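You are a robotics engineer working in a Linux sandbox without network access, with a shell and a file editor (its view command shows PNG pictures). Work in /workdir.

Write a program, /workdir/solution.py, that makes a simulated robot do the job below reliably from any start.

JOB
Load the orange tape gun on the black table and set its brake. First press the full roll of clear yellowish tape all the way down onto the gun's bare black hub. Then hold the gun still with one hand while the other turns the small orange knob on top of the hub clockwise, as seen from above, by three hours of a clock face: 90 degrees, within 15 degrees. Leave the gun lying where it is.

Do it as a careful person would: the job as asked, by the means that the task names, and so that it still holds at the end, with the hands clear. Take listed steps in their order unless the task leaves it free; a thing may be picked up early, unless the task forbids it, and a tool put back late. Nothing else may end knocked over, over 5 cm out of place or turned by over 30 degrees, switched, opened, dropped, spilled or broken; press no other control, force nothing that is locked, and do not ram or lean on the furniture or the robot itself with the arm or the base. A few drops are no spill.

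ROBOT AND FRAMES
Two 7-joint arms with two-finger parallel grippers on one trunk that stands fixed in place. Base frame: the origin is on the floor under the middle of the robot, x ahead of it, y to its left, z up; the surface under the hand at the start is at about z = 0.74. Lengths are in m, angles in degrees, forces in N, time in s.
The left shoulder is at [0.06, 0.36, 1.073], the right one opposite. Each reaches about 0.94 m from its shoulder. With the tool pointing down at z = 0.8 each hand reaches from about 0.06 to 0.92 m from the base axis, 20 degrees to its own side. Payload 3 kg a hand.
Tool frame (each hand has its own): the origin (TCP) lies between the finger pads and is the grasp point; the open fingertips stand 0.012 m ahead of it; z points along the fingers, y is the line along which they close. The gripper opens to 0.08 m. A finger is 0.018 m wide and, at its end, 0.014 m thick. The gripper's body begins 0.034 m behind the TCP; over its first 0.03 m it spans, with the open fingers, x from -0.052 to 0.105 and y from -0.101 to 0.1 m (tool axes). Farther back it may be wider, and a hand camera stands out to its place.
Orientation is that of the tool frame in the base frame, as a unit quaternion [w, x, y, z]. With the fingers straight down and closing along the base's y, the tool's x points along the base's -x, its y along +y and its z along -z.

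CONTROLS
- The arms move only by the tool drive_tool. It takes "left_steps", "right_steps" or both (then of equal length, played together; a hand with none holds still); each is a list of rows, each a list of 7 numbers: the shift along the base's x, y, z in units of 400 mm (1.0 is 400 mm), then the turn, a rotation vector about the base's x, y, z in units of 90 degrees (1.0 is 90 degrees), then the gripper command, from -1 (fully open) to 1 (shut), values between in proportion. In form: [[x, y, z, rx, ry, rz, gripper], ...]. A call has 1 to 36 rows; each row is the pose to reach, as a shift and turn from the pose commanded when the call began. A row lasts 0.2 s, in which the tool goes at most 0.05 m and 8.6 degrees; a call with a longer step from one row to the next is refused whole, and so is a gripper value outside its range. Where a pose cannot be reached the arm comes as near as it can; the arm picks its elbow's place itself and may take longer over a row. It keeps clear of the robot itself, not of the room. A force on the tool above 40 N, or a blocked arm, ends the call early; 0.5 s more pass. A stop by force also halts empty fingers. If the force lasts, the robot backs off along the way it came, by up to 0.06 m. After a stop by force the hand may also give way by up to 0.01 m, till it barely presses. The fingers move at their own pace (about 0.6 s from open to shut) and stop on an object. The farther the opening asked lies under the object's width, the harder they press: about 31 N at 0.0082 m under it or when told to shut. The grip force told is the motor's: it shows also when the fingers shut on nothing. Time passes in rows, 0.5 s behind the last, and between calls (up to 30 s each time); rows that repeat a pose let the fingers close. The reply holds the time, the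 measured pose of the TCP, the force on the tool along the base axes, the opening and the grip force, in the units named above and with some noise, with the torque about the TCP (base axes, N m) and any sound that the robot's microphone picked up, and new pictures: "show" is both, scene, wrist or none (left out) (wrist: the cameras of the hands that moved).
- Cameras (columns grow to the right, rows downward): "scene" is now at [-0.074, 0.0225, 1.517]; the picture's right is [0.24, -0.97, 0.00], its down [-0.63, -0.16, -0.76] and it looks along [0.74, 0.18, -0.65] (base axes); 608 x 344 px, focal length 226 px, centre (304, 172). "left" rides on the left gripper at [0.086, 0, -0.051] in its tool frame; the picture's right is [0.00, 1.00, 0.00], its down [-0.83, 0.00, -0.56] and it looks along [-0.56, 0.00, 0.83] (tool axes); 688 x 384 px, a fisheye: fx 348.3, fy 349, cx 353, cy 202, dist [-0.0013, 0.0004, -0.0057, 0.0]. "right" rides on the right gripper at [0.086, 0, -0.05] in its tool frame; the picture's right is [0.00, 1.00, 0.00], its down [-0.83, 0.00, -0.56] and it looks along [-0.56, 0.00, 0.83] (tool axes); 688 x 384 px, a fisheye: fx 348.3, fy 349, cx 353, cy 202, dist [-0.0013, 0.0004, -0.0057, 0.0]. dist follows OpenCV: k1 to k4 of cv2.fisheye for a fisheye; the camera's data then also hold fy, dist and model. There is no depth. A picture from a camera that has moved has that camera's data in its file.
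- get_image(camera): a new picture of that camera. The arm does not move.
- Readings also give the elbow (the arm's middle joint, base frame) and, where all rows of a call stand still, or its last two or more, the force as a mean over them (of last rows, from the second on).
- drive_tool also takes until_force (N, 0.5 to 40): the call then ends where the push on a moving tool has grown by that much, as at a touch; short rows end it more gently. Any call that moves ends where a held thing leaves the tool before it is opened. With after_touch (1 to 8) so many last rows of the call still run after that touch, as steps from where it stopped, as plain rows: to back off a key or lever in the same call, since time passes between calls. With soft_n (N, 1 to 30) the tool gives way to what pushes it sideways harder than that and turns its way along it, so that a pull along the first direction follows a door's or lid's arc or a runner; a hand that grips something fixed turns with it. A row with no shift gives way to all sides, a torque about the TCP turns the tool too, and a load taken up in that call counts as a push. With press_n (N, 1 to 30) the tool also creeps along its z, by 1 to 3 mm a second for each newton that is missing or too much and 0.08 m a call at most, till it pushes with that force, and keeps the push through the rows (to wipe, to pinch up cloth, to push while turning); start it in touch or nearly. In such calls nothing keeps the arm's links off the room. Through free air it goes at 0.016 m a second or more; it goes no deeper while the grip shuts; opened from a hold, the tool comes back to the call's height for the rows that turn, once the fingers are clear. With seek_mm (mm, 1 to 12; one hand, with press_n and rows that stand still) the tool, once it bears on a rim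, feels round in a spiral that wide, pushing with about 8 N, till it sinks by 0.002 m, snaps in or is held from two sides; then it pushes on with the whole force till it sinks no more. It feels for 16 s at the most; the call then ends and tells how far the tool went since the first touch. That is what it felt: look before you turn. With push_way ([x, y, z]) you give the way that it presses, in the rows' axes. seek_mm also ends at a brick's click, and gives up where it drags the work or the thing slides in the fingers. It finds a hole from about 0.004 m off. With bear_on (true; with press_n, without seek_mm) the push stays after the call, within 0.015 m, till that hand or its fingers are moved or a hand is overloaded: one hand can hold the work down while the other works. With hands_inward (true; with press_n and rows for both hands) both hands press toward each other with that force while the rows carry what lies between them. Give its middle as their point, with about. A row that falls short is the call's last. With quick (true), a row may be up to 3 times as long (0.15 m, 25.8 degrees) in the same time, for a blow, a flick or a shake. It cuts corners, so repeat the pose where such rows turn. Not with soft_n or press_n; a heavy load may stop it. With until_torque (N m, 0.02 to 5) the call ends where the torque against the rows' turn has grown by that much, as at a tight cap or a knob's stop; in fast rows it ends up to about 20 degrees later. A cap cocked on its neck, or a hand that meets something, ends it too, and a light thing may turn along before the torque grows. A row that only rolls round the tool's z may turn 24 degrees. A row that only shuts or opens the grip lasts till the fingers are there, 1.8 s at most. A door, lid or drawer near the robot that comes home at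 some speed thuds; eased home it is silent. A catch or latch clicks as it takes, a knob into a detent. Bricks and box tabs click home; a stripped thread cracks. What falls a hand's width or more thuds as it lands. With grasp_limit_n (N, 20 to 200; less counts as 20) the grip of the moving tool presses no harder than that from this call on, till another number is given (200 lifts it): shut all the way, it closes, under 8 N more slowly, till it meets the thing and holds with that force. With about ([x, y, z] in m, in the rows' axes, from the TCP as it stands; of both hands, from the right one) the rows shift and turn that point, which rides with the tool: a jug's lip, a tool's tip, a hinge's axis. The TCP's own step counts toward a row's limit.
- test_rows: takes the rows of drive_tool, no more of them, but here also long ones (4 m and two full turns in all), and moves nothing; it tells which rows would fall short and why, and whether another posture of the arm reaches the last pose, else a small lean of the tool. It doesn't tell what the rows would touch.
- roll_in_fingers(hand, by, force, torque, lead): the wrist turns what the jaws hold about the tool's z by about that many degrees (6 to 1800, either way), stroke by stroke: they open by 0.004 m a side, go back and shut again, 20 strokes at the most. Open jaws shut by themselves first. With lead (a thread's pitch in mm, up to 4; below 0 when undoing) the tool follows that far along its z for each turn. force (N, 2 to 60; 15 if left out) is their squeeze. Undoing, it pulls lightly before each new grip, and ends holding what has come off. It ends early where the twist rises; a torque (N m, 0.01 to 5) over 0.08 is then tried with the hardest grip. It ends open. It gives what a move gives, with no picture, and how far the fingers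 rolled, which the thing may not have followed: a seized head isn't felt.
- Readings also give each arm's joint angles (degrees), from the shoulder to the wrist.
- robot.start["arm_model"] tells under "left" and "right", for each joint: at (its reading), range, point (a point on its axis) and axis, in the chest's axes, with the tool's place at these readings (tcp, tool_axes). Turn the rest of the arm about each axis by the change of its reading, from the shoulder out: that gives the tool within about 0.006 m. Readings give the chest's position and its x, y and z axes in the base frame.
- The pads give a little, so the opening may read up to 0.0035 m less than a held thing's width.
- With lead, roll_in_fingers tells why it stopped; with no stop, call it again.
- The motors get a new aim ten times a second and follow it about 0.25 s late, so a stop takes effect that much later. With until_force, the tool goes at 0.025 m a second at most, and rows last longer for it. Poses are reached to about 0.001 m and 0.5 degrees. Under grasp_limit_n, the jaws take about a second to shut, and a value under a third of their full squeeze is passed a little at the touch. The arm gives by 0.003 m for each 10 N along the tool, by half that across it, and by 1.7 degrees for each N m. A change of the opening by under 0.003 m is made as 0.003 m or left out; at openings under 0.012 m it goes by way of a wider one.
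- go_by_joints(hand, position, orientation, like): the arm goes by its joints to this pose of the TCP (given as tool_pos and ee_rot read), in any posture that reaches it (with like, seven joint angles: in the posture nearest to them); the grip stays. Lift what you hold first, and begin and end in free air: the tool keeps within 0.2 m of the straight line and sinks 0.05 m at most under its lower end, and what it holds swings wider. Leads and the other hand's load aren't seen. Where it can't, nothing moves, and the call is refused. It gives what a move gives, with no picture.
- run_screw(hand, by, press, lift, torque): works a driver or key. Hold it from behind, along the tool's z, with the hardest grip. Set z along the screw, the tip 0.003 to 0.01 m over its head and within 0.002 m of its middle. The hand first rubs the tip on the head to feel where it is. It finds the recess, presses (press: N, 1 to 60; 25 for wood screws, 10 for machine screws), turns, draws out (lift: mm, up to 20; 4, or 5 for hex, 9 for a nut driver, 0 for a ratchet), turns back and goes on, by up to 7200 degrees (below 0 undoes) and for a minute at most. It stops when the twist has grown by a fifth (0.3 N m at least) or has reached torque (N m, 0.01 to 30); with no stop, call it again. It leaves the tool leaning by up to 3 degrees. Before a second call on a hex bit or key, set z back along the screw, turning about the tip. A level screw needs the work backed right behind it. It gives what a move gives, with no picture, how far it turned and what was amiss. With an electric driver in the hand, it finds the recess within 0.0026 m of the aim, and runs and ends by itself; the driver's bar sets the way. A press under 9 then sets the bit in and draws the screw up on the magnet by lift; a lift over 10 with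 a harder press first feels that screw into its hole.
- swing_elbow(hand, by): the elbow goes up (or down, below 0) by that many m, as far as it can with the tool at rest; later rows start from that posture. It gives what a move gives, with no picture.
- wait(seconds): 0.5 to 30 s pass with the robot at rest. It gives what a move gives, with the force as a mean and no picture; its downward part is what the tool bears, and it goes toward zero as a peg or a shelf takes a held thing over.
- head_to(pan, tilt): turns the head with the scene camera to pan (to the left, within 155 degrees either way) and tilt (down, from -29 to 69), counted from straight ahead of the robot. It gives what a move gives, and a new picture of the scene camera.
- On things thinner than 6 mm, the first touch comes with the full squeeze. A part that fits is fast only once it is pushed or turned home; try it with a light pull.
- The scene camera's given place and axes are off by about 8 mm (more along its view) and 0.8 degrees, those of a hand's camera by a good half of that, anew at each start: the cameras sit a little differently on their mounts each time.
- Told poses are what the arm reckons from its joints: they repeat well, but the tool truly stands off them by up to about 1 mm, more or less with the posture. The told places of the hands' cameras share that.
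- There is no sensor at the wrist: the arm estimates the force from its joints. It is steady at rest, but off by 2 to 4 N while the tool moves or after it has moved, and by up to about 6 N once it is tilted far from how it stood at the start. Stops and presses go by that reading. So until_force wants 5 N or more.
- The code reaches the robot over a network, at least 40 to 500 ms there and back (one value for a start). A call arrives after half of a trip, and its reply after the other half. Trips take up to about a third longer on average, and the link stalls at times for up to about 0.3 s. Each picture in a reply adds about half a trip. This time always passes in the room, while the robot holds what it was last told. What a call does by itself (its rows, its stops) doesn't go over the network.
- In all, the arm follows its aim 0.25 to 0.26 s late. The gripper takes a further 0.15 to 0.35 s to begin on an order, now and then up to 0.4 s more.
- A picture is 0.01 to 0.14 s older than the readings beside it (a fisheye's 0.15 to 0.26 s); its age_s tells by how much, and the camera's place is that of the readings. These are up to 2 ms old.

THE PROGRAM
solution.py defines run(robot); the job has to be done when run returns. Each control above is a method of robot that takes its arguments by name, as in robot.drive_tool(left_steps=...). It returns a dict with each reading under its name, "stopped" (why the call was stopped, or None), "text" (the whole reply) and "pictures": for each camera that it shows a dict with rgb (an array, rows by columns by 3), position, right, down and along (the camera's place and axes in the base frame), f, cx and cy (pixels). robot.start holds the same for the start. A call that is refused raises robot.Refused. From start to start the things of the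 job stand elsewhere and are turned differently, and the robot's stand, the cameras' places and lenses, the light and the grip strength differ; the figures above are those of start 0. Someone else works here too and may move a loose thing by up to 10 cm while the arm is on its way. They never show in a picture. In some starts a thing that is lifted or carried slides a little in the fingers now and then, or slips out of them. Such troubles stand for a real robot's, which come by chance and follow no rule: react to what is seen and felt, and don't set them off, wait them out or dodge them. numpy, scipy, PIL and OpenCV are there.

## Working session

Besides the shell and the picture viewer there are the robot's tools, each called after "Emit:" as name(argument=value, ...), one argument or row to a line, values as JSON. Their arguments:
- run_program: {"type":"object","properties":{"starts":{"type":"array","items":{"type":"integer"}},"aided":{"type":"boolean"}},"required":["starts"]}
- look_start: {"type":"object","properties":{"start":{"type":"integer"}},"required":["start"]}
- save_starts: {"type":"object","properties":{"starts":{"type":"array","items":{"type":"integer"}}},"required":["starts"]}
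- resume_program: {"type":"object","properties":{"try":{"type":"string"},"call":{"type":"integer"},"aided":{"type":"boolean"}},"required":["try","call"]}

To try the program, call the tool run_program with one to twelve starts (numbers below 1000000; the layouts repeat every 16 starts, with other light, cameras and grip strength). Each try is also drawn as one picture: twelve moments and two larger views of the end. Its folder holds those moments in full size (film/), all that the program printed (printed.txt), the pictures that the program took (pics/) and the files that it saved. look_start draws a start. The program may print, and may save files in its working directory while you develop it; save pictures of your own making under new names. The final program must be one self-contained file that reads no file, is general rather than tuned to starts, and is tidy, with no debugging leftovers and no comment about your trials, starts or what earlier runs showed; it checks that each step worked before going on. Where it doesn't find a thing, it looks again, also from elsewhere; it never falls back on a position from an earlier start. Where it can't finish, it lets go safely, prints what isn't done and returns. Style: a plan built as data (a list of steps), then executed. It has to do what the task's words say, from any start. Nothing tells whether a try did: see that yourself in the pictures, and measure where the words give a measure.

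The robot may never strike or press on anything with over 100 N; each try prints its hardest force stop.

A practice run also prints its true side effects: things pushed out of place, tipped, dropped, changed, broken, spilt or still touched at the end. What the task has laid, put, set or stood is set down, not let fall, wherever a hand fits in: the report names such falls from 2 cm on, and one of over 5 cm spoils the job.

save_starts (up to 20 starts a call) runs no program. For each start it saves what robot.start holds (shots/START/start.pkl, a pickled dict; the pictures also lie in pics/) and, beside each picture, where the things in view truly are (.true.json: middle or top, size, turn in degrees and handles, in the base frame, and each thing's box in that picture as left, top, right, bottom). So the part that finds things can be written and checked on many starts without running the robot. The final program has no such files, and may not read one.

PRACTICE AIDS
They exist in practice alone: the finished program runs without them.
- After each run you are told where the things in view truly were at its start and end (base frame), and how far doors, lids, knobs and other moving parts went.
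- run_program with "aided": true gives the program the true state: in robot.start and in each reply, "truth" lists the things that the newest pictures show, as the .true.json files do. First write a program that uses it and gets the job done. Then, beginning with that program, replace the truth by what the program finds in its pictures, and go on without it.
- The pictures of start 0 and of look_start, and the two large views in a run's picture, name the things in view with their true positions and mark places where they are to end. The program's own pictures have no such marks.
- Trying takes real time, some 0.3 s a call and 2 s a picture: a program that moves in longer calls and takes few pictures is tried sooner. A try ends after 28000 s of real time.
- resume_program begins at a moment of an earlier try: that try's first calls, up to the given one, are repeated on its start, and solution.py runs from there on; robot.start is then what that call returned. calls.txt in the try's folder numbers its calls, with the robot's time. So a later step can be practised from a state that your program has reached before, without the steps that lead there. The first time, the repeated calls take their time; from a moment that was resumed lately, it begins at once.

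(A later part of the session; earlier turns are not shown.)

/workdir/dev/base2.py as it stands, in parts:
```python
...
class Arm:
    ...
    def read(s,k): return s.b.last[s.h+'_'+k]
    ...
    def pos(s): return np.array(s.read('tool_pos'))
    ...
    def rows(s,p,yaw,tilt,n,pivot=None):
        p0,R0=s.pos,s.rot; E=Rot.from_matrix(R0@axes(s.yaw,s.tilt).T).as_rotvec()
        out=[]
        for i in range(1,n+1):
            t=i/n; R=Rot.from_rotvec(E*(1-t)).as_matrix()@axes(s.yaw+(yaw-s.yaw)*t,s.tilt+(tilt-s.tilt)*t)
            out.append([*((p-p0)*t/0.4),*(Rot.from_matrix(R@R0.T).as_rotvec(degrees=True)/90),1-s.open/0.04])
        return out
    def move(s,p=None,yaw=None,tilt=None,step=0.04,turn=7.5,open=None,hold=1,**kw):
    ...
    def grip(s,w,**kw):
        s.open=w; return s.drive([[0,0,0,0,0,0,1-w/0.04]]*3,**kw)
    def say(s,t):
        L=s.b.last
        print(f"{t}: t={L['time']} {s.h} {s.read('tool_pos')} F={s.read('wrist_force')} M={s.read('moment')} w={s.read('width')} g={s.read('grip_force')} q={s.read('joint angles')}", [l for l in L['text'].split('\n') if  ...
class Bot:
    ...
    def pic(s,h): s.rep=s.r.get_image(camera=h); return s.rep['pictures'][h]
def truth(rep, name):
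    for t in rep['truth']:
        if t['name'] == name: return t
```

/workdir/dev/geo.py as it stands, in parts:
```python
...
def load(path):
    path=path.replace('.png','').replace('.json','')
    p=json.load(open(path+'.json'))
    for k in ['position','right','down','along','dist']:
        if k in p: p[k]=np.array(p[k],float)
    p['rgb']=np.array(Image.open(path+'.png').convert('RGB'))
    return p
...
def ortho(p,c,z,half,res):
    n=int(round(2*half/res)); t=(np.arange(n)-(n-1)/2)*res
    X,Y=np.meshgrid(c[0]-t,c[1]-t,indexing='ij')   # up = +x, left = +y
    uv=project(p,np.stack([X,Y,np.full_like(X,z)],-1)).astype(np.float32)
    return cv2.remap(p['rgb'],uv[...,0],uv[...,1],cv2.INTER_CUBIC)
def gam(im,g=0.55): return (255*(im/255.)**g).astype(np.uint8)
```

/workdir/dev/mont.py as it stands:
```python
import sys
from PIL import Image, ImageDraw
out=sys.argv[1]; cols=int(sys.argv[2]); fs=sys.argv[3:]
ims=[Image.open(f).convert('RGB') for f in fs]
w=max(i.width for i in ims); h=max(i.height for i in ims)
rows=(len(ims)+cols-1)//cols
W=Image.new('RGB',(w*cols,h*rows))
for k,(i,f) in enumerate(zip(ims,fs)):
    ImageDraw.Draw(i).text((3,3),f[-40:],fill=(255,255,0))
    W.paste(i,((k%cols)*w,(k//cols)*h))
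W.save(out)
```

```bash
cd /workdir; head -14 runs/007_start1/printed.txt | cut -c1-160; python3 dev/mont.py dev/a.png 3 $(ls runs/007_start1/pics/*.png | grep -v 000_ | tail -9)
```

```text
     [0.547, -0.162, 0.776] 0 [0.74, 0.812] [0.597, 0.072, 0.823] 0.0
     [0.547, -0.162, 0.776] 0 [0.74, 0.812] [0.597, 0.072, 0.823] 0.0
     [0.546, -0.162, 0.885] 1 [0.849, 0.922] [0.597, 0.072, 0.823] 0.0
     [0.508, 0.118, 0.886] 1 [0.849, 0.923] [0.597, 0.072, 0.823] 0.0
over: t=20.8 left [0.5545, 0.0944, 0.9054] F=[-1.1, 1.0, -1.9] M=[0.0, 0.06, 0.21] w=0.0205 g=25.4 q=[6.9, 16.9, 21.4, 124.4, -8.9, 40.5, -83.8] []
     [0.596, 0.071, 0.881] 1 [0.845, 0.918] [0.597, 0.072, 0.823] 0.0
in 0.880: t=22.9 left [0.5546, 0.0949, 0.8803] F=[-0.4, -0.1, -2.3] M=[0.05, 0.08, 0.07] w=0.0205 g=25.1 q=[7.9, 19.7, 20.2, 124.7, -11.5, 37.4, -81.8] []
in 0.870: t=24.3 left [0.5542, 0.0949, 0.87] F=[-1.5, 0.6, -0.6] M=[-0.03, 0.03, 0.29] w=0.0205 g=25.1 q=[8.0, 20.9, 20.0, 125.0, -11.9, 35.7, -81.7] []
in 0.860: t=25.7 left [0.5553, 0.0948, 0.861] F=[-1.7, 1.3, 1.2] M=[0.07, -0.05, 0.22] w=0.0205 g=24.9 q=[8.4, 22.1, 19.4, 124.9, -12.8, 34.6, -80.9] []
in 0.850: t=27.2 left [0.555, 0.094, 0.8492] F=[-0.1, 1.5, 0.0] M=[-0.09, 0.01, 0.22] w=0.0205 g=24.6 q=[8.8, 23.7, 19.0, 124.5, -13.8, 33.7, -80.7] []
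in 0.840: t=28.6 left [0.5546, 0.0948, 0.8403] F=[-0.7, 1.2, 0.2] M=[-0.02, -0.27, 0.15] w=0.0205 g=25.4 q=[9.2, 24.8, 18.5, 124.3, -14.2, 33.3, -79.9] []
in 0.830: t=29.9 left [0.5543, 0.0947, 0.8303] F=[-2.0, -1.2, 2.1] M=[0.21, -0.3, 0.16] w=0.0205 g=25.3 q=[9.3, 26.0, 18.1, 124.6, -14.9, 31.3, -80.0] []
     [0.596, 0.071, 0.806] 0 [0.77, 0.843] [0.596, 0.071, 0.823] 0.0
released: t=31.4 left [0.5544, 0.0949, 0.8297] F=[-1.9, 0.0, 2.3] M=[0.12, -0.3, 0.06] w=0.0285 g=0.1 q=[9.2, 26.0, 18.1, 124.5, -14.9, 31.3, -80.0] []
```

View /workdir/dev/a.png

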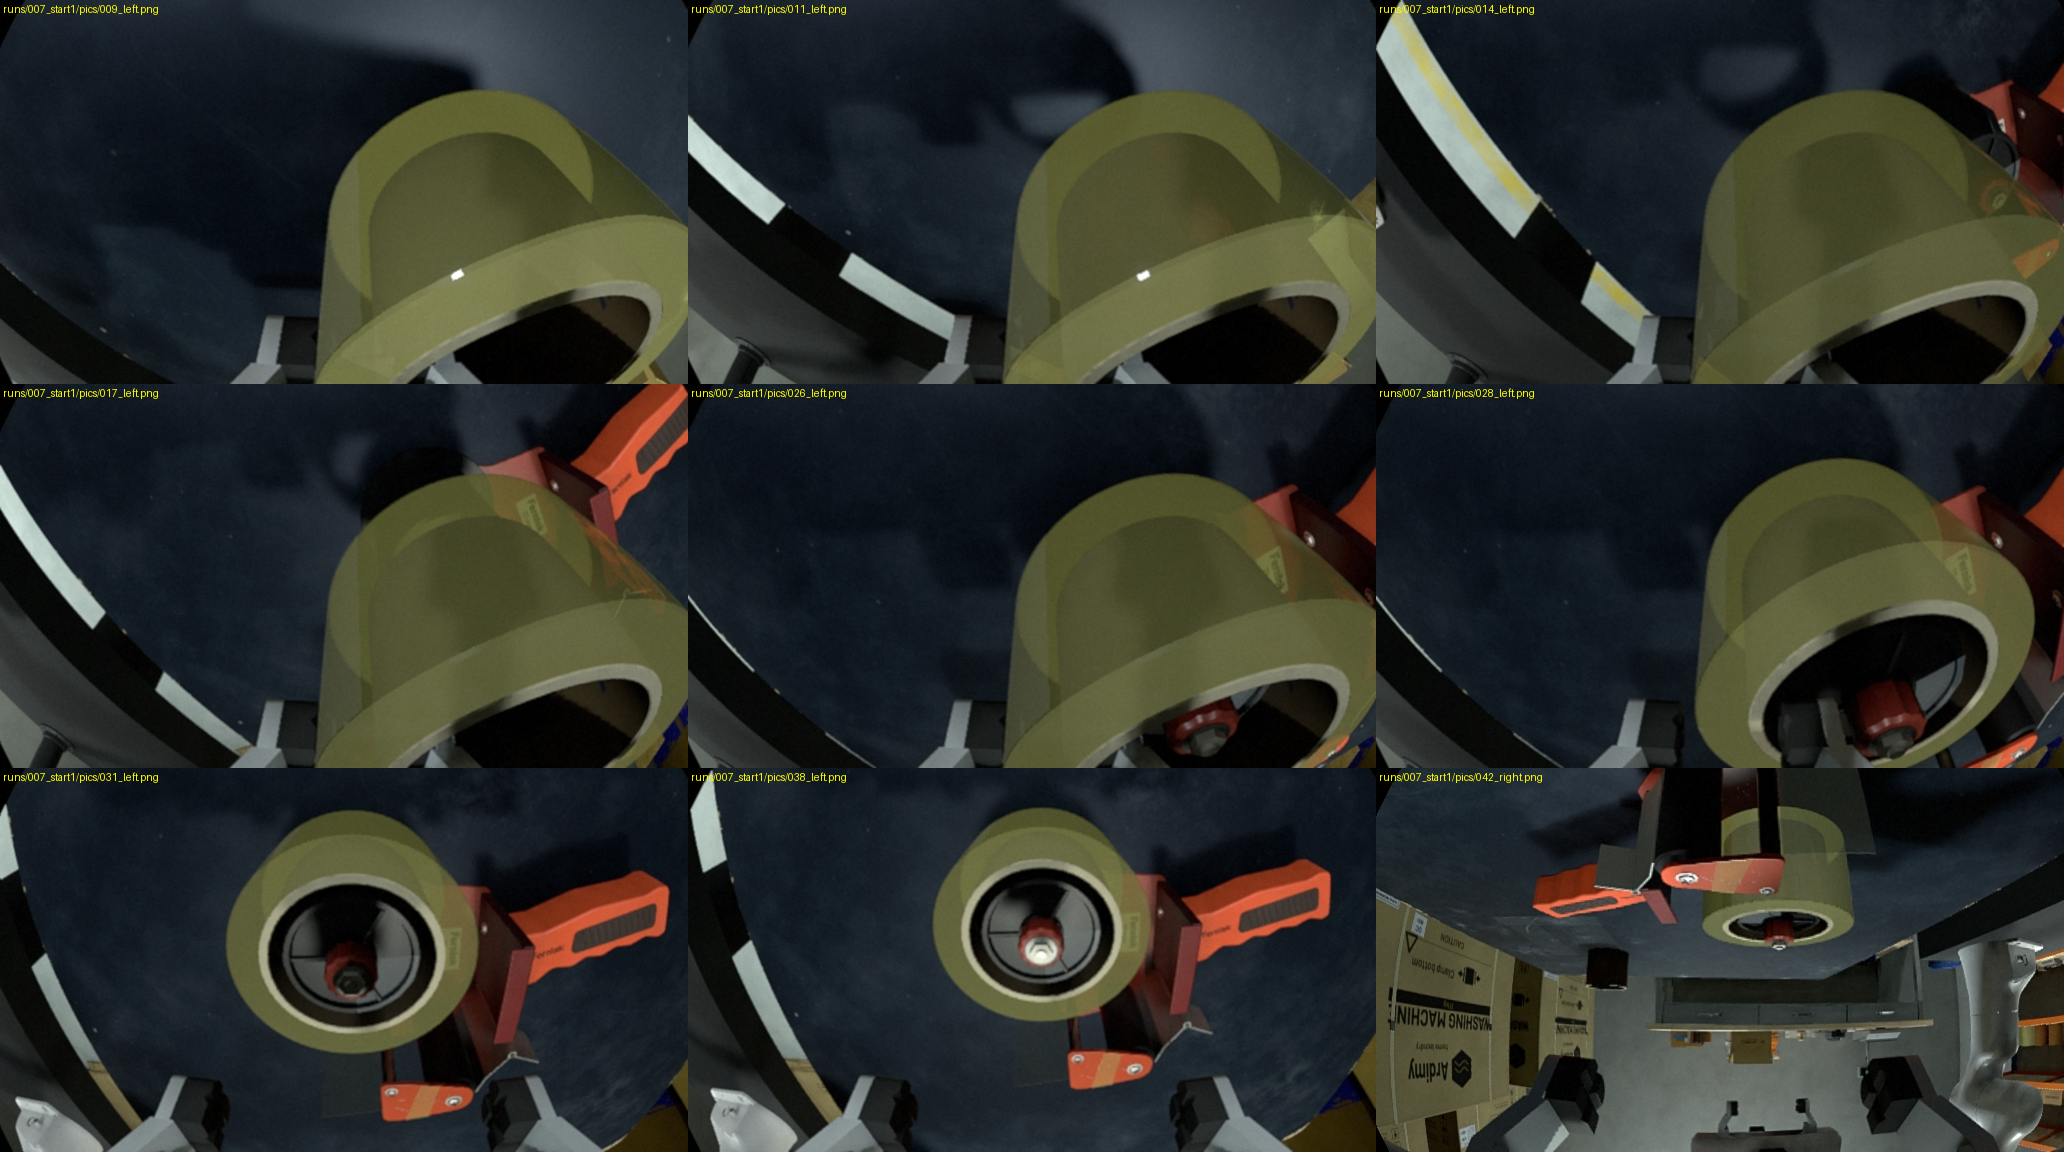

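```bash
cd /workdir; tail -3 runs/007_start1/calls.txt; cat dev/base2.py > solution.py; cat >> solution.py <<'E'
def run(robot):
    b=Bot(robot); L,R=b.L,b.R
    L.yaw=-90; R.yaw=94; R.tilt=-45
    hub=np.array([0.5957,0.0703,0]); Z=np.array([0,0,1.0])
    def T(h='left'):
        b.pic(h); k=truth(b.rep,'orange gun brake knob') or {}; g=truth(b.rep,'orange tape gun') or {}
        print('    ',k.get('centre'),k.get('now'),g.get('centre'),g.get('yaw'))
    c=hub+[0.0485,-0.1005,0]
    R.move(c+0.86*Z,95,open=0.01); R.move(c+0.83*Z,until_force=6); R.say('probe')
    R.move(c+0.85*Z); R.grip(0.076); R.move(c+0.8345*Z,until_force=6); R.move(c+0.8345*Z); R.say('down'); T('right')
    R.grip(0); R.say('pinch'); T('right')
    L.move(hub+0.92*Z,-45,open=0.04); L.say('hover'); T()
    r=robot.test_rows(left_steps=[[float(v) for v in x] for x in L.rows(hub+0.83*Z,-45,0,1)+L.rows(hub+0.83*Z,-90,0,1)+L.rows(hub+0.83*Z,-135,0,1)]); print(r['text'])
    L.move(hub+0.85*Z); L.move(hub+0.829*Z,until_force=6); L.say('at knob'); T()
    L.grip(0); L.say('grip'); R.say('R')
    for y in [-75,-105,-135]:
        L.move(hub+0.829*Z,y,turn=5,hold=2); L.say('turn'); R.say('R'); T()
    robot.get_image(camera='scene'); T('right')
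    L.grip(0.04); L.move(hub+0.92*Z); T()
E
```

```text
32 44.5 s drive_tool
33 48.3 s drive_tool
34 48.3 s get_image
```

Emit:
resume_program(
  try="007_start1",
  call=34,
  aided=true,
)

```text
start 1: the program ran to its end; ended at 77 s after 27 calls; force stops 0; side effects: tape gun is still touched; tape gun roller is still touched; picture: runs/008_start1/film.png
truly, at the start (base frame, m): clear tape roll middle [0.547, -0.162, 0.776], turned 98.0 degrees; orange tape gun hub top [0.597, 0.072, 0.746], turned -90.0 degrees; orange tape gun middle [0.687, 0.034, 0.782], turned -90.0 degrees; orange gun brake knob middle [0.597, 0.072, 0.823], turned to 0.0 degrees (shut 0.0, open 180.0); third clear tape length middle [0.497, -0.135, 0.776], turned to 0.0 degrees (shut 0.0, open 140.0); second clear tape length middle [0.51, -0.118, 0.776], turned to -0.0 degrees (shut 0.0, open 140.0); first clear tape length middle [0.529, -0.108, 0.776], turned to -0.0 degrees (shut 0.0, open 140.0); orange gun wiper middle [0.596, -0.047, 0.782], turned to 0.0 degrees (shut -20.0, open 50.0); orange gun roller middle [0.661, -0.026, 0.782], turned to -0.0 degrees (shut 0.0, open 360.0); orange gun hub spring middle [0.615, 0.103, 0.778], slid to -0.0 (shut 0.0, open 0.004); orange gun tape guide middle [0.688, -0.008, 0.786], turned to -0.2 degrees (shut 0.0, open 38.0); orange gun hub middle [0.597, 0.071, 0.777], turned to -0.0 degrees (shut 0.0, open 360.0)
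truly, at the end (base frame, m): clear tape roll middle [0.597, 0.072, 0.782], turned 117.0 degrees; orange tape gun middle [0.686, 0.032, 0.782], turned -91.0 degrees; orange gun brake knob middle [0.597, 0.071, 0.823], turned to 88.5 degrees (shut 0.0, open 180.0); orange gun roller middle [0.659, -0.028, 0.782], turned to 4.6 degrees (shut 0.0, open 360.0); orange gun tape guide middle [0.686, -0.01, 0.786], turned to -0.1 degrees (shut 0.0, open 38.0); orange gun wiper middle [0.593, -0.047, 0.782], turned to 0.0 degrees (shut -20.0, open 50.0); clear tape end middle [0.626, 0.022, 0.782], turned to 0.0 degrees (shut 0.0, open 140.0); eighth clear tape length middle [0.605, 0.015, 0.782], turned to 0.0 degrees (shut 0.0, open 140.0); seventh clear tape length middle [0.584, 0.016, 0.782], turned to 0.0 degrees (shut 0.0, open 140.0); sixth clear tape length middle [0.564, 0.025, 0.782], turned to 0.0 degrees (shut 0.0, open 140.0); orange gun hub middle [0.596, 0.071, 0.777], turned to 0.7 degrees (shut 0.0, open 360.0); orange gun hub spring middle [0.614, 0.101, 0.778], slid to 0.002 (shut 0.0, open 0.004)
truly, parts that move: orange gun brake knob turns from 0 (shut) to 180 (open) degrees: 0 at the start, 0 to 88.7 on the way, 88.5 at the end; third clear tape length turns from 0 (shut) to 140 (open) degrees: 0 at the start, 0 to 0 on the way, 0 at the end; second clear tape length turns from 0 (shut) to 140 (open) degrees: -0 at the start, -0 to -0 on the way, 0 at the end; first clear tape length turns from 0 (shut) to 140 (open) degrees: -0 at the start, -0.1 to -0 on the way, 0 at the end; orange gun wiper turns from -20 (shut) to 50 (open) degrees: 0 at the start, 0 to 0 on the way, 0 at the end; orange gun roller turns from 0 (shut) to 360 (open) degrees: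 -0 at the start, -1 to 4.7 on the way, 4.6 at the end; orange gun hub spring slides from 0 (shut) to 4 (open) mm: -0 at the start, -0 to 2.4 on the way, 2 at the end; orange gun tape guide turns from 0 (shut) to 38 (open) degrees: -0.2 at the start, -0.2 to -0.1 on the way, -0.1 at the end
 force on the tool changed by as much as was asked; the commanded pose now lies on the row's line, as far along as the tool got"]
down: t=57.1 right [0.6448, -0.0306, 0.8346] F=[0.3, 0.3, -0.4] M=[0.03, -0.24, 0.19] w=0.0763 g=0.0 q=[34.5, 40.0, -14.6, 102.3, 75.7, 53.3, -127.7] []
     [0.596, 0.07, 0.823] 0.0 [0.686, 0.033, 0.782] -89.0
pinch: t=59.3 right [0.6449, -0.0307, 0.8346] F=[0.2, 0.1, -0.2] M=[-0.02, -0.25, 0.13] w=0.062 g=25.0 q=[34.5, 39.9, -14.6, 102.3, 75.9, 53.2, -127.8] []
     [0.595, 0.07, 0.823] 0.0 [0.685, 0.033, 0.782] -90.0
hover: t=61.5 left [0.5954, 0.0697, 0.9193] F=[-0.4, 1.1, 1.7] M=[-0.03, -0.18, 0.06] w=0.04 g=0.0 q=[14.6, 21.7, 14.5, 113.7, -7.5, 45.6, -11.5] []
     [0.595, 0.071, 0.823] 0.0 [0.685, 0.033, 0.782] -90.0
every row is in reach
at knob: t=64.5 left [0.5954, 0.0705, 0.8292] F=[-0.8, 0.5, 2.6] M=[-0.04, -0.15, 0.29] w=0.04 g=0.1 q=[16.3, 31.3, 12.2, 114.3, -11.2, 35.2, -9.1] []
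     [0.595, 0.071, 0.823] 0.0 [0.685, 0.034, 0.782] -90.0
grip: t=66.2 left [0.5956, 0.0707, 0.8293] F=[-0.4, 0.7, 2.6] M=[0.06, -0.23, 0.29] w=0.0217 g=25.4 q=[16.3, 31.3, 12.2, 114.3, -11.2, 35.2, -9.1] []
R: t=66.2 right [0.6451, -0.0301, 0.8345] F=[0.0, -0.5, -0.3] M=[-0.06, -0.25, 0.09] w=0.062 g=25.2 q=[34.5, 40.0, -14.5, 102.2, 75.8, 53.1, -127.7] []
turn: t=68.4 left [0.5952, 0.0703, 0.8293] F=[-1.8, 0.9, 4.7] M=[-0.07, 0.05, 0.05] w=0.0217 g=24.8 q=[10.8, 32.2, 17.9, 113.6, -16.2, 36.7, -35.8] []
R: t=68.4 right [0.6452, -0.0302, 0.8345] F=[0.6, -0.7, -0.3] M=[0.04, -0.35, 0.12] w=0.062 g=25.4 q=[34.5, 40.0, -14.5, 102.2, 75.8, 53.1, -127.7] []
     [0.595, 0.071, 0.823] 30.1 [0.685, 0.034, 0.782] -90.0
turn: t=70.7 left [0.595, 0.0703, 0.8293] F=[-3.8, 2.3, 5.8] M=[-0.01, -0.12, 0.12] w=0.0217 g=25.5 q=[5.2, 33.4, 23.6, 113.4, -21.2, 37.5, -62.8] []
R: t=70.7 right [0.645, -0.0303, 0.8345] F=[2.9, -0.1, -0.3] M=[-0.11, -0.27, 0.05] w=0.062 g=24.4 q=[34.5, 39.9, -14.5, 102.3, 75.9, 53.0, -127.7] []
     [0.595, 0.071, 0.823] 59.9 [0.685, 0.033, 0.782] -90.0
turn: t=73.0 left [0.5961, 0.0705, 0.8295] F=[-4.2, 1.0, 5.1] M=[0.01, -0.27, 0.04] w=0.0217 g=25.3 q=[0.1, 35.1, 28.9, 112.8, -26.4, 38.9, -89.3] []
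R: t=73.0 right [0.6449, -0.0306, 0.8345] F=[2.7, -0.9, -0.4] M=[-0.1, -0.27, 0.09] w=0.062 g=25.3 q=[34.5, 39.9, -14.5, 102.3, 75.8, 53.0, -127.7] []
     [0.597, 0.071, 0.823] 88.7 [0.686, 0.032, 0.782] -91.0
     [0.597, 0.071, 0.823] 88.7 [0.686, 0.032, 0.782] -91.0
     [0.597, 0.071, 0.823] 88.5 [0.686, 0.032, 0.782] -91.0
```

```bash
cd /workdir; head -3 runs/008_start1/printed.txt | cut -c1-200; python3 dev/mont.py dev/a.png 3 $(ls runs/008_start1/pics/*.png | tail -12)
```

```text
stopped: stopped in row 1 (right hand): the force on the tool changed by as much as was asked; the commanded pose now lies on the row's line, as far along as the tool got
probe: t=51.6 right [0.6448, -0.0313, 0.8403] F=[0.0, 0.8, 1.2] M=[-0.13, -0.22, 0.01] w=0.0093 g=0.0 q=[34.9, 39.3, -15.1, 102.5, 75.5, 53.7, -127.3] ["stopped in row 1 (right hand): the force on the
down: t=57.1 right [0.6448, -0.0306, 0.8346] F=[0.3, 0.3, -0.4] M=[0.03, -0.24, 0.19] w=0.0763 g=0.0 q=[34.5, 40.0, -14.6, 102.3, 75.7, 53.3, -127.7] []
```

View /workdir/dev/a.png

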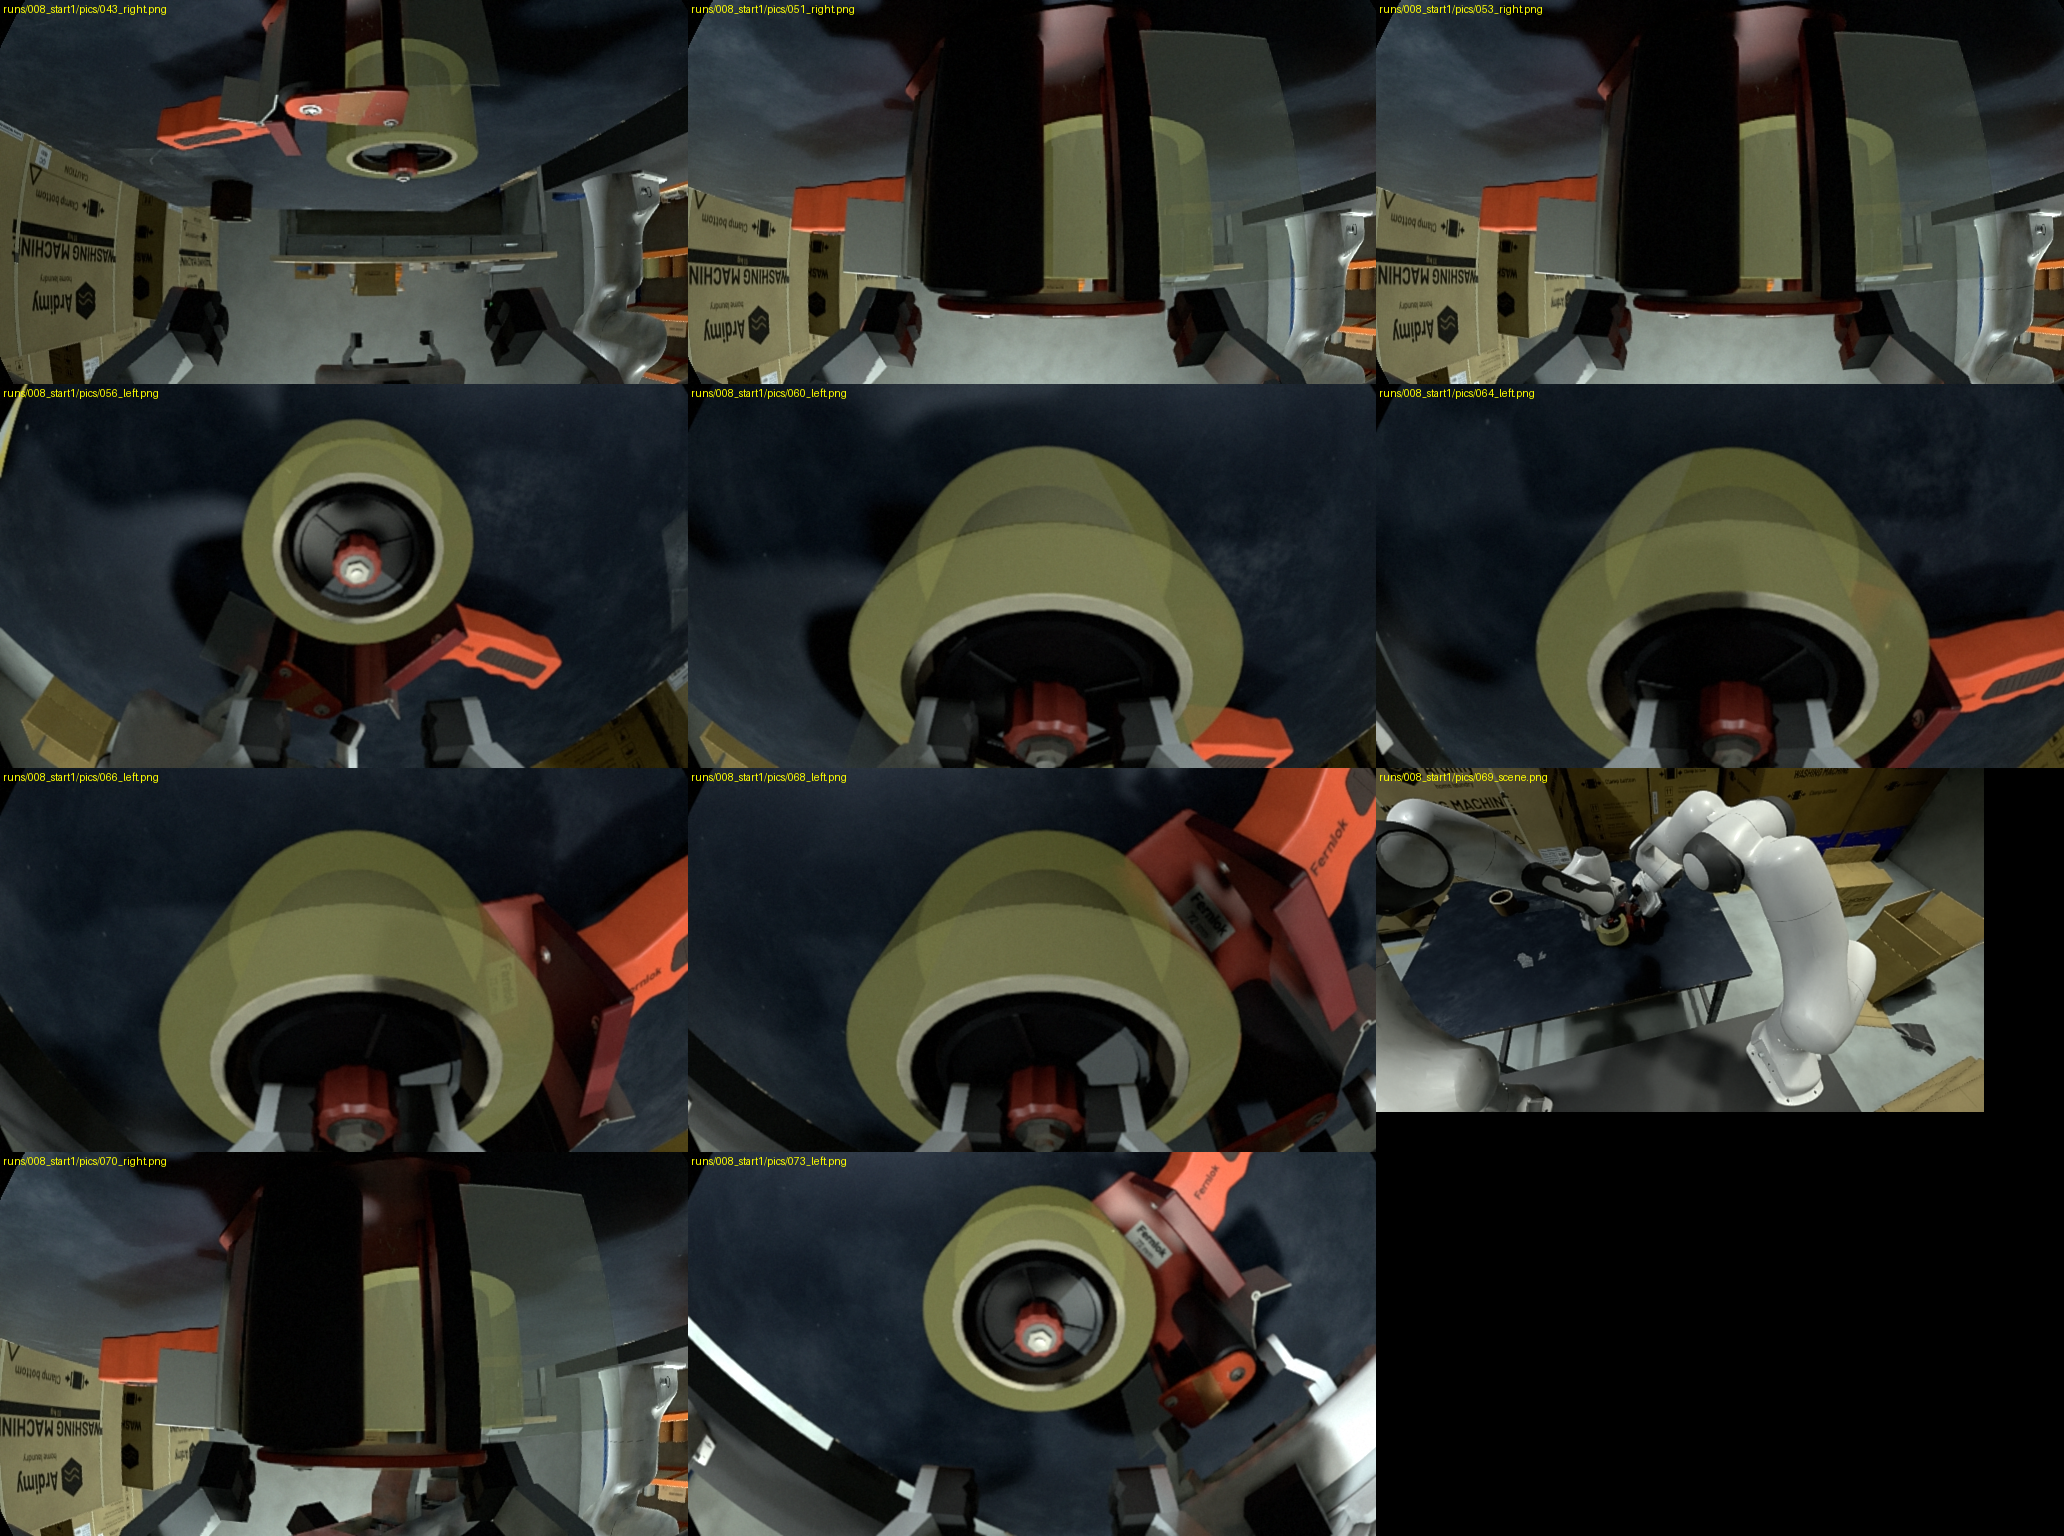

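```bash
cd /workdir; cat dev/base2.py > solution.py; cat >> solution.py <<'E'
def run(robot):
    b=Bot(robot); L,R=b.L,b.R
    L.yaw=-90; R.yaw=94; R.tilt=-45
    hub=np.array([0.5957,0.0703,0]); Z=np.array([0,0,1.0])
    def T(h='left'):
        b.pic(h); k=truth(b.rep,'orange gun brake knob') or {}; g=truth(b.rep,'orange tape gun') or {}
        print('    ',k.get('centre'),k.get('now'),g.get('centre'),g.get('yaw'))
    c=hub+[0.0485,-0.097,0]
    R.move(c+0.86*Z,95,-55,open=0.01); R.move(c+0.83*Z,until_force=6); print('probe',R.pos,R.read('wrist_force')); z0=R.pos[2]
    R.move(c+0.85*Z); R.move(c+0.83*Z,until_force=6); print('probe',R.pos,R.read('wrist_force'))
    R.move(c+0.85*Z)
    for dip in [0.001,0.002,0.003,0.004,0.005,0.006,0.0035]:
        R.grip(0.076); R.move(c+(z0-dip)*Z); R.move(c+(z0-dip)*Z); p=R.pos
        R.grip(0.045); print(dip,p,R.pos,R.read('width'),R.read('grip_force'),R.read('wrist_force')); T('right')
        if R.read('width')<0.05: R.move(c+0.85*Z)
E
python3 - <<'E'
import sys; sys.path.insert(0,'dev')
from geo import *
from calib0 import *
out=[]
for f in ['007_start1/pics/031_left','007_start1/pics/038_left','008_start1/pics/056_left','008_start1/pics/073_left']:
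    p=load('runs/'+f)
    out.append(gam(ortho(p,[0.596,0.0705],0.831,0.024,0.0001),0.7))
Image.fromarray(np.hstack(out)).save('dev/a.png')
E
```

```text
(no output)
```

View /workdir/dev/a.png

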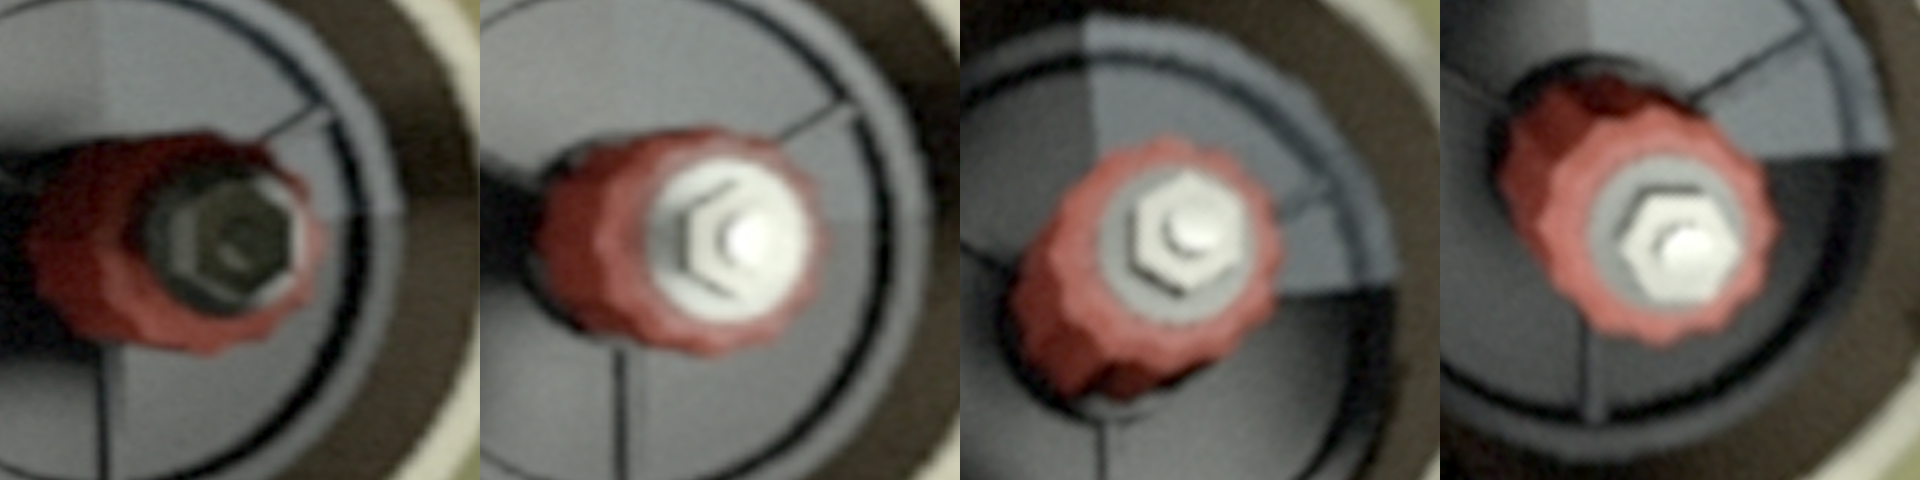

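Emit:
resume_program(
  try="007_start1",
  call=34,
  aided=true,
)

```text
start 1: the program ran to its end; ended at 93 s after 41 calls; force stops 0; side effects: tape gun is still touched; picture: runs/009_start1/film.png
truly, at the start (base frame, m): clear tape roll middle [0.547, -0.162, 0.776], turned 98.0 degrees; orange tape gun hub top [0.597, 0.072, 0.746], turned -90.0 degrees; orange tape gun middle [0.687, 0.034, 0.782], turned -90.0 degrees; orange gun brake knob middle [0.597, 0.072, 0.823], turned to 0.0 degrees (shut 0.0, open 180.0); third clear tape length middle [0.497, -0.135, 0.776], turned to 0.0 degrees (shut 0.0, open 140.0); second clear tape length middle [0.51, -0.118, 0.776], turned to -0.0 degrees (shut 0.0, open 140.0); first clear tape length middle [0.529, -0.108, 0.776], turned to -0.0 degrees (shut 0.0, open 140.0); orange gun wiper middle [0.596, -0.047, 0.782], turned to 0.0 degrees (shut -20.0, open 50.0); orange gun roller middle [0.661, -0.026, 0.782], turned to -0.0 degrees (shut 0.0, open 360.0); orange gun hub spring middle [0.615, 0.103, 0.778], slid to -0.0 (shut 0.0, open 0.004); orange gun tape guide middle [0.688, -0.008, 0.786], turned to -0.2 degrees (shut 0.0, open 38.0); orange gun hub middle [0.597, 0.071, 0.777], turned to -0.0 degrees (shut 0.0, open 360.0)
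truly, at the end (base frame, m): clear tape roll middle [0.606, 0.076, 0.782], turned 110.0 degrees; orange tape gun middle [0.692, 0.029, 0.782], turned -95.0 degrees; orange gun brake knob middle [0.606, 0.075, 0.823], turned to 0.0 degrees (shut 0.0, open 180.0); orange gun roller middle [0.66, -0.028, 0.782], turned to 5.9 degrees (shut 0.0, open 360.0); orange gun tape guide middle [0.689, -0.013, 0.786], turned to -0.0 degrees (shut 0.0, open 38.0); clear tape end middle [0.629, 0.023, 0.782], turned to 0.0 degrees (shut 0.0, open 140.0); orange gun wiper middle [0.594, -0.042, 0.782], turned to 0.0 degrees (shut -20.0, open 50.0); eighth clear tape length middle [0.608, 0.018, 0.782], turned to 0.0 degrees (shut 0.0, open 140.0); seventh clear tape length middle [0.587, 0.022, 0.782], turned to 0.0 degrees (shut 0.0, open 140.0); sixth clear tape length middle [0.568, 0.033, 0.782], turned to 0.0 degrees (shut 0.0, open 140.0); orange gun hub middle [0.606, 0.075, 0.777], turned to -1.9 degrees (shut 0.0, open 360.0); second clear tape length middle [0.561, 0.111, 0.782], turned to 0.0 degrees (shut 0.0, open 140.0); first clear tape length middle [0.577, 0.125, 0.782], turned to 0.0 degrees (shut 0.0, open 140.0); empty tape core middle [0.85, 0.5, 0.776], turned -90.0 degrees
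truly, parts that move: orange gun brake knob turns from 0 (shut) to 180 (open) degrees: 0 at the start, 0 to 0 on the way, 0 at the end; third clear tape length turns from 0 (shut) to 140 (open) degrees: 0 at the start, 0 to 0 on the way, 0 at the end; second clear tape length turns from 0 (shut) to 140 (open) degrees: -0 at the start, -0 to -0 on the way, 0 at the end; first clear tape length turns from 0 (shut) to 140 (open) degrees: -0 at the start, -0 to -0 on the way, 0 at the end; orange gun wiper turns from -20 (shut) to 50 (open) degrees: 0 at the start, 0 to 0 on the way, 0 at the end; orange gun roller turns from 0 (shut) to 360 (open) degrees: -0 at the start, -6 to 6.3 on the way, 5.9 at the end; orange gun hub spring slides from 0 (shut) to 4 (open) mm: -0 at the start, -0 to -0 on the way, -0 at the end; orange gun tape guide turns from 0 (shut) to 38 (open) degrees: -0.2 at the start, -0.2 to -0 on the way, -0 at the end
stopped: stopped in row 1 (right hand): the force on the tool changed by as much as was asked; the commanded pose now lies on the row's line, as far along as the tool got
probe [ 0.644  -0.0262  0.8397] [-0.1, 0.5, 0.3]
stopped: stopped in row 1 (right hand): the force on the tool changed by as much as was asked; the commanded pose now lies on the row's line, as far along as the tool got
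probe [ 0.6445 -0.0268  0.8396] [-0.8, -0.1, -1.0]
0.001 [ 0.6443 -0.0265  0.8385] [ 0.6444 -0.0267  0.8396] 0.0437 0.1 [0.6, 0.4, 2.0]
     [0.602, 0.069, 0.823] 0.0 [0.694, 0.035, 0.782] -87.0
0.002 [ 0.6442 -0.0273  0.8353] [ 0.6434 -0.0271  0.8355] 0.0583 24.6 [1.2, -0.5, 0.5]
     [0.598, 0.073, 0.823] 0.0 [0.687, 0.033, 0.782] -92.0
0.003 [ 0.6441 -0.0274  0.8374] [ 0.644  -0.0275  0.8373] 0.0583 24.9 [-0.9, 0.2, -1.7]
     [0.598, 0.073, 0.823] 0.0 [0.687, 0.033, 0.782] -91.0
0.004 [ 0.6442 -0.0272  0.8356] [ 0.6442 -0.0273  0.8355] 0.0583 25.1 [0.6, 1.0, -0.6]
     [0.599, 0.073, 0.823] 0.0 [0.688, 0.033, 0.782] -91.0
0.005 [ 0.6439 -0.0263  0.8347] [ 0.6438 -0.0263  0.8349] 0.0583 25.4 [0.1, -0.1, 1.5]
     [0.599, 0.073, 0.823] 0.0 [0.688, 0.033, 0.782] -92.0
0.006 [ 0.6438 -0.0275  0.834 ] [ 0.6426 -0.0263  0.8346] 0.0586 24.8 [-1.6, 1.1, 2.6]
     [0.606, 0.075, 0.823] 0.0 [0.691, 0.028, 0.782] -96.0
0.0035 [ 0.6444 -0.0262  0.836 ] [ 0.6445 -0.026   0.8363] 0.0583 24.8 [0.7, 0.9, -0.5]
     [0.606, 0.075, 0.823] 0.0 [0.692, 0.029, 0.782] -95.0
```

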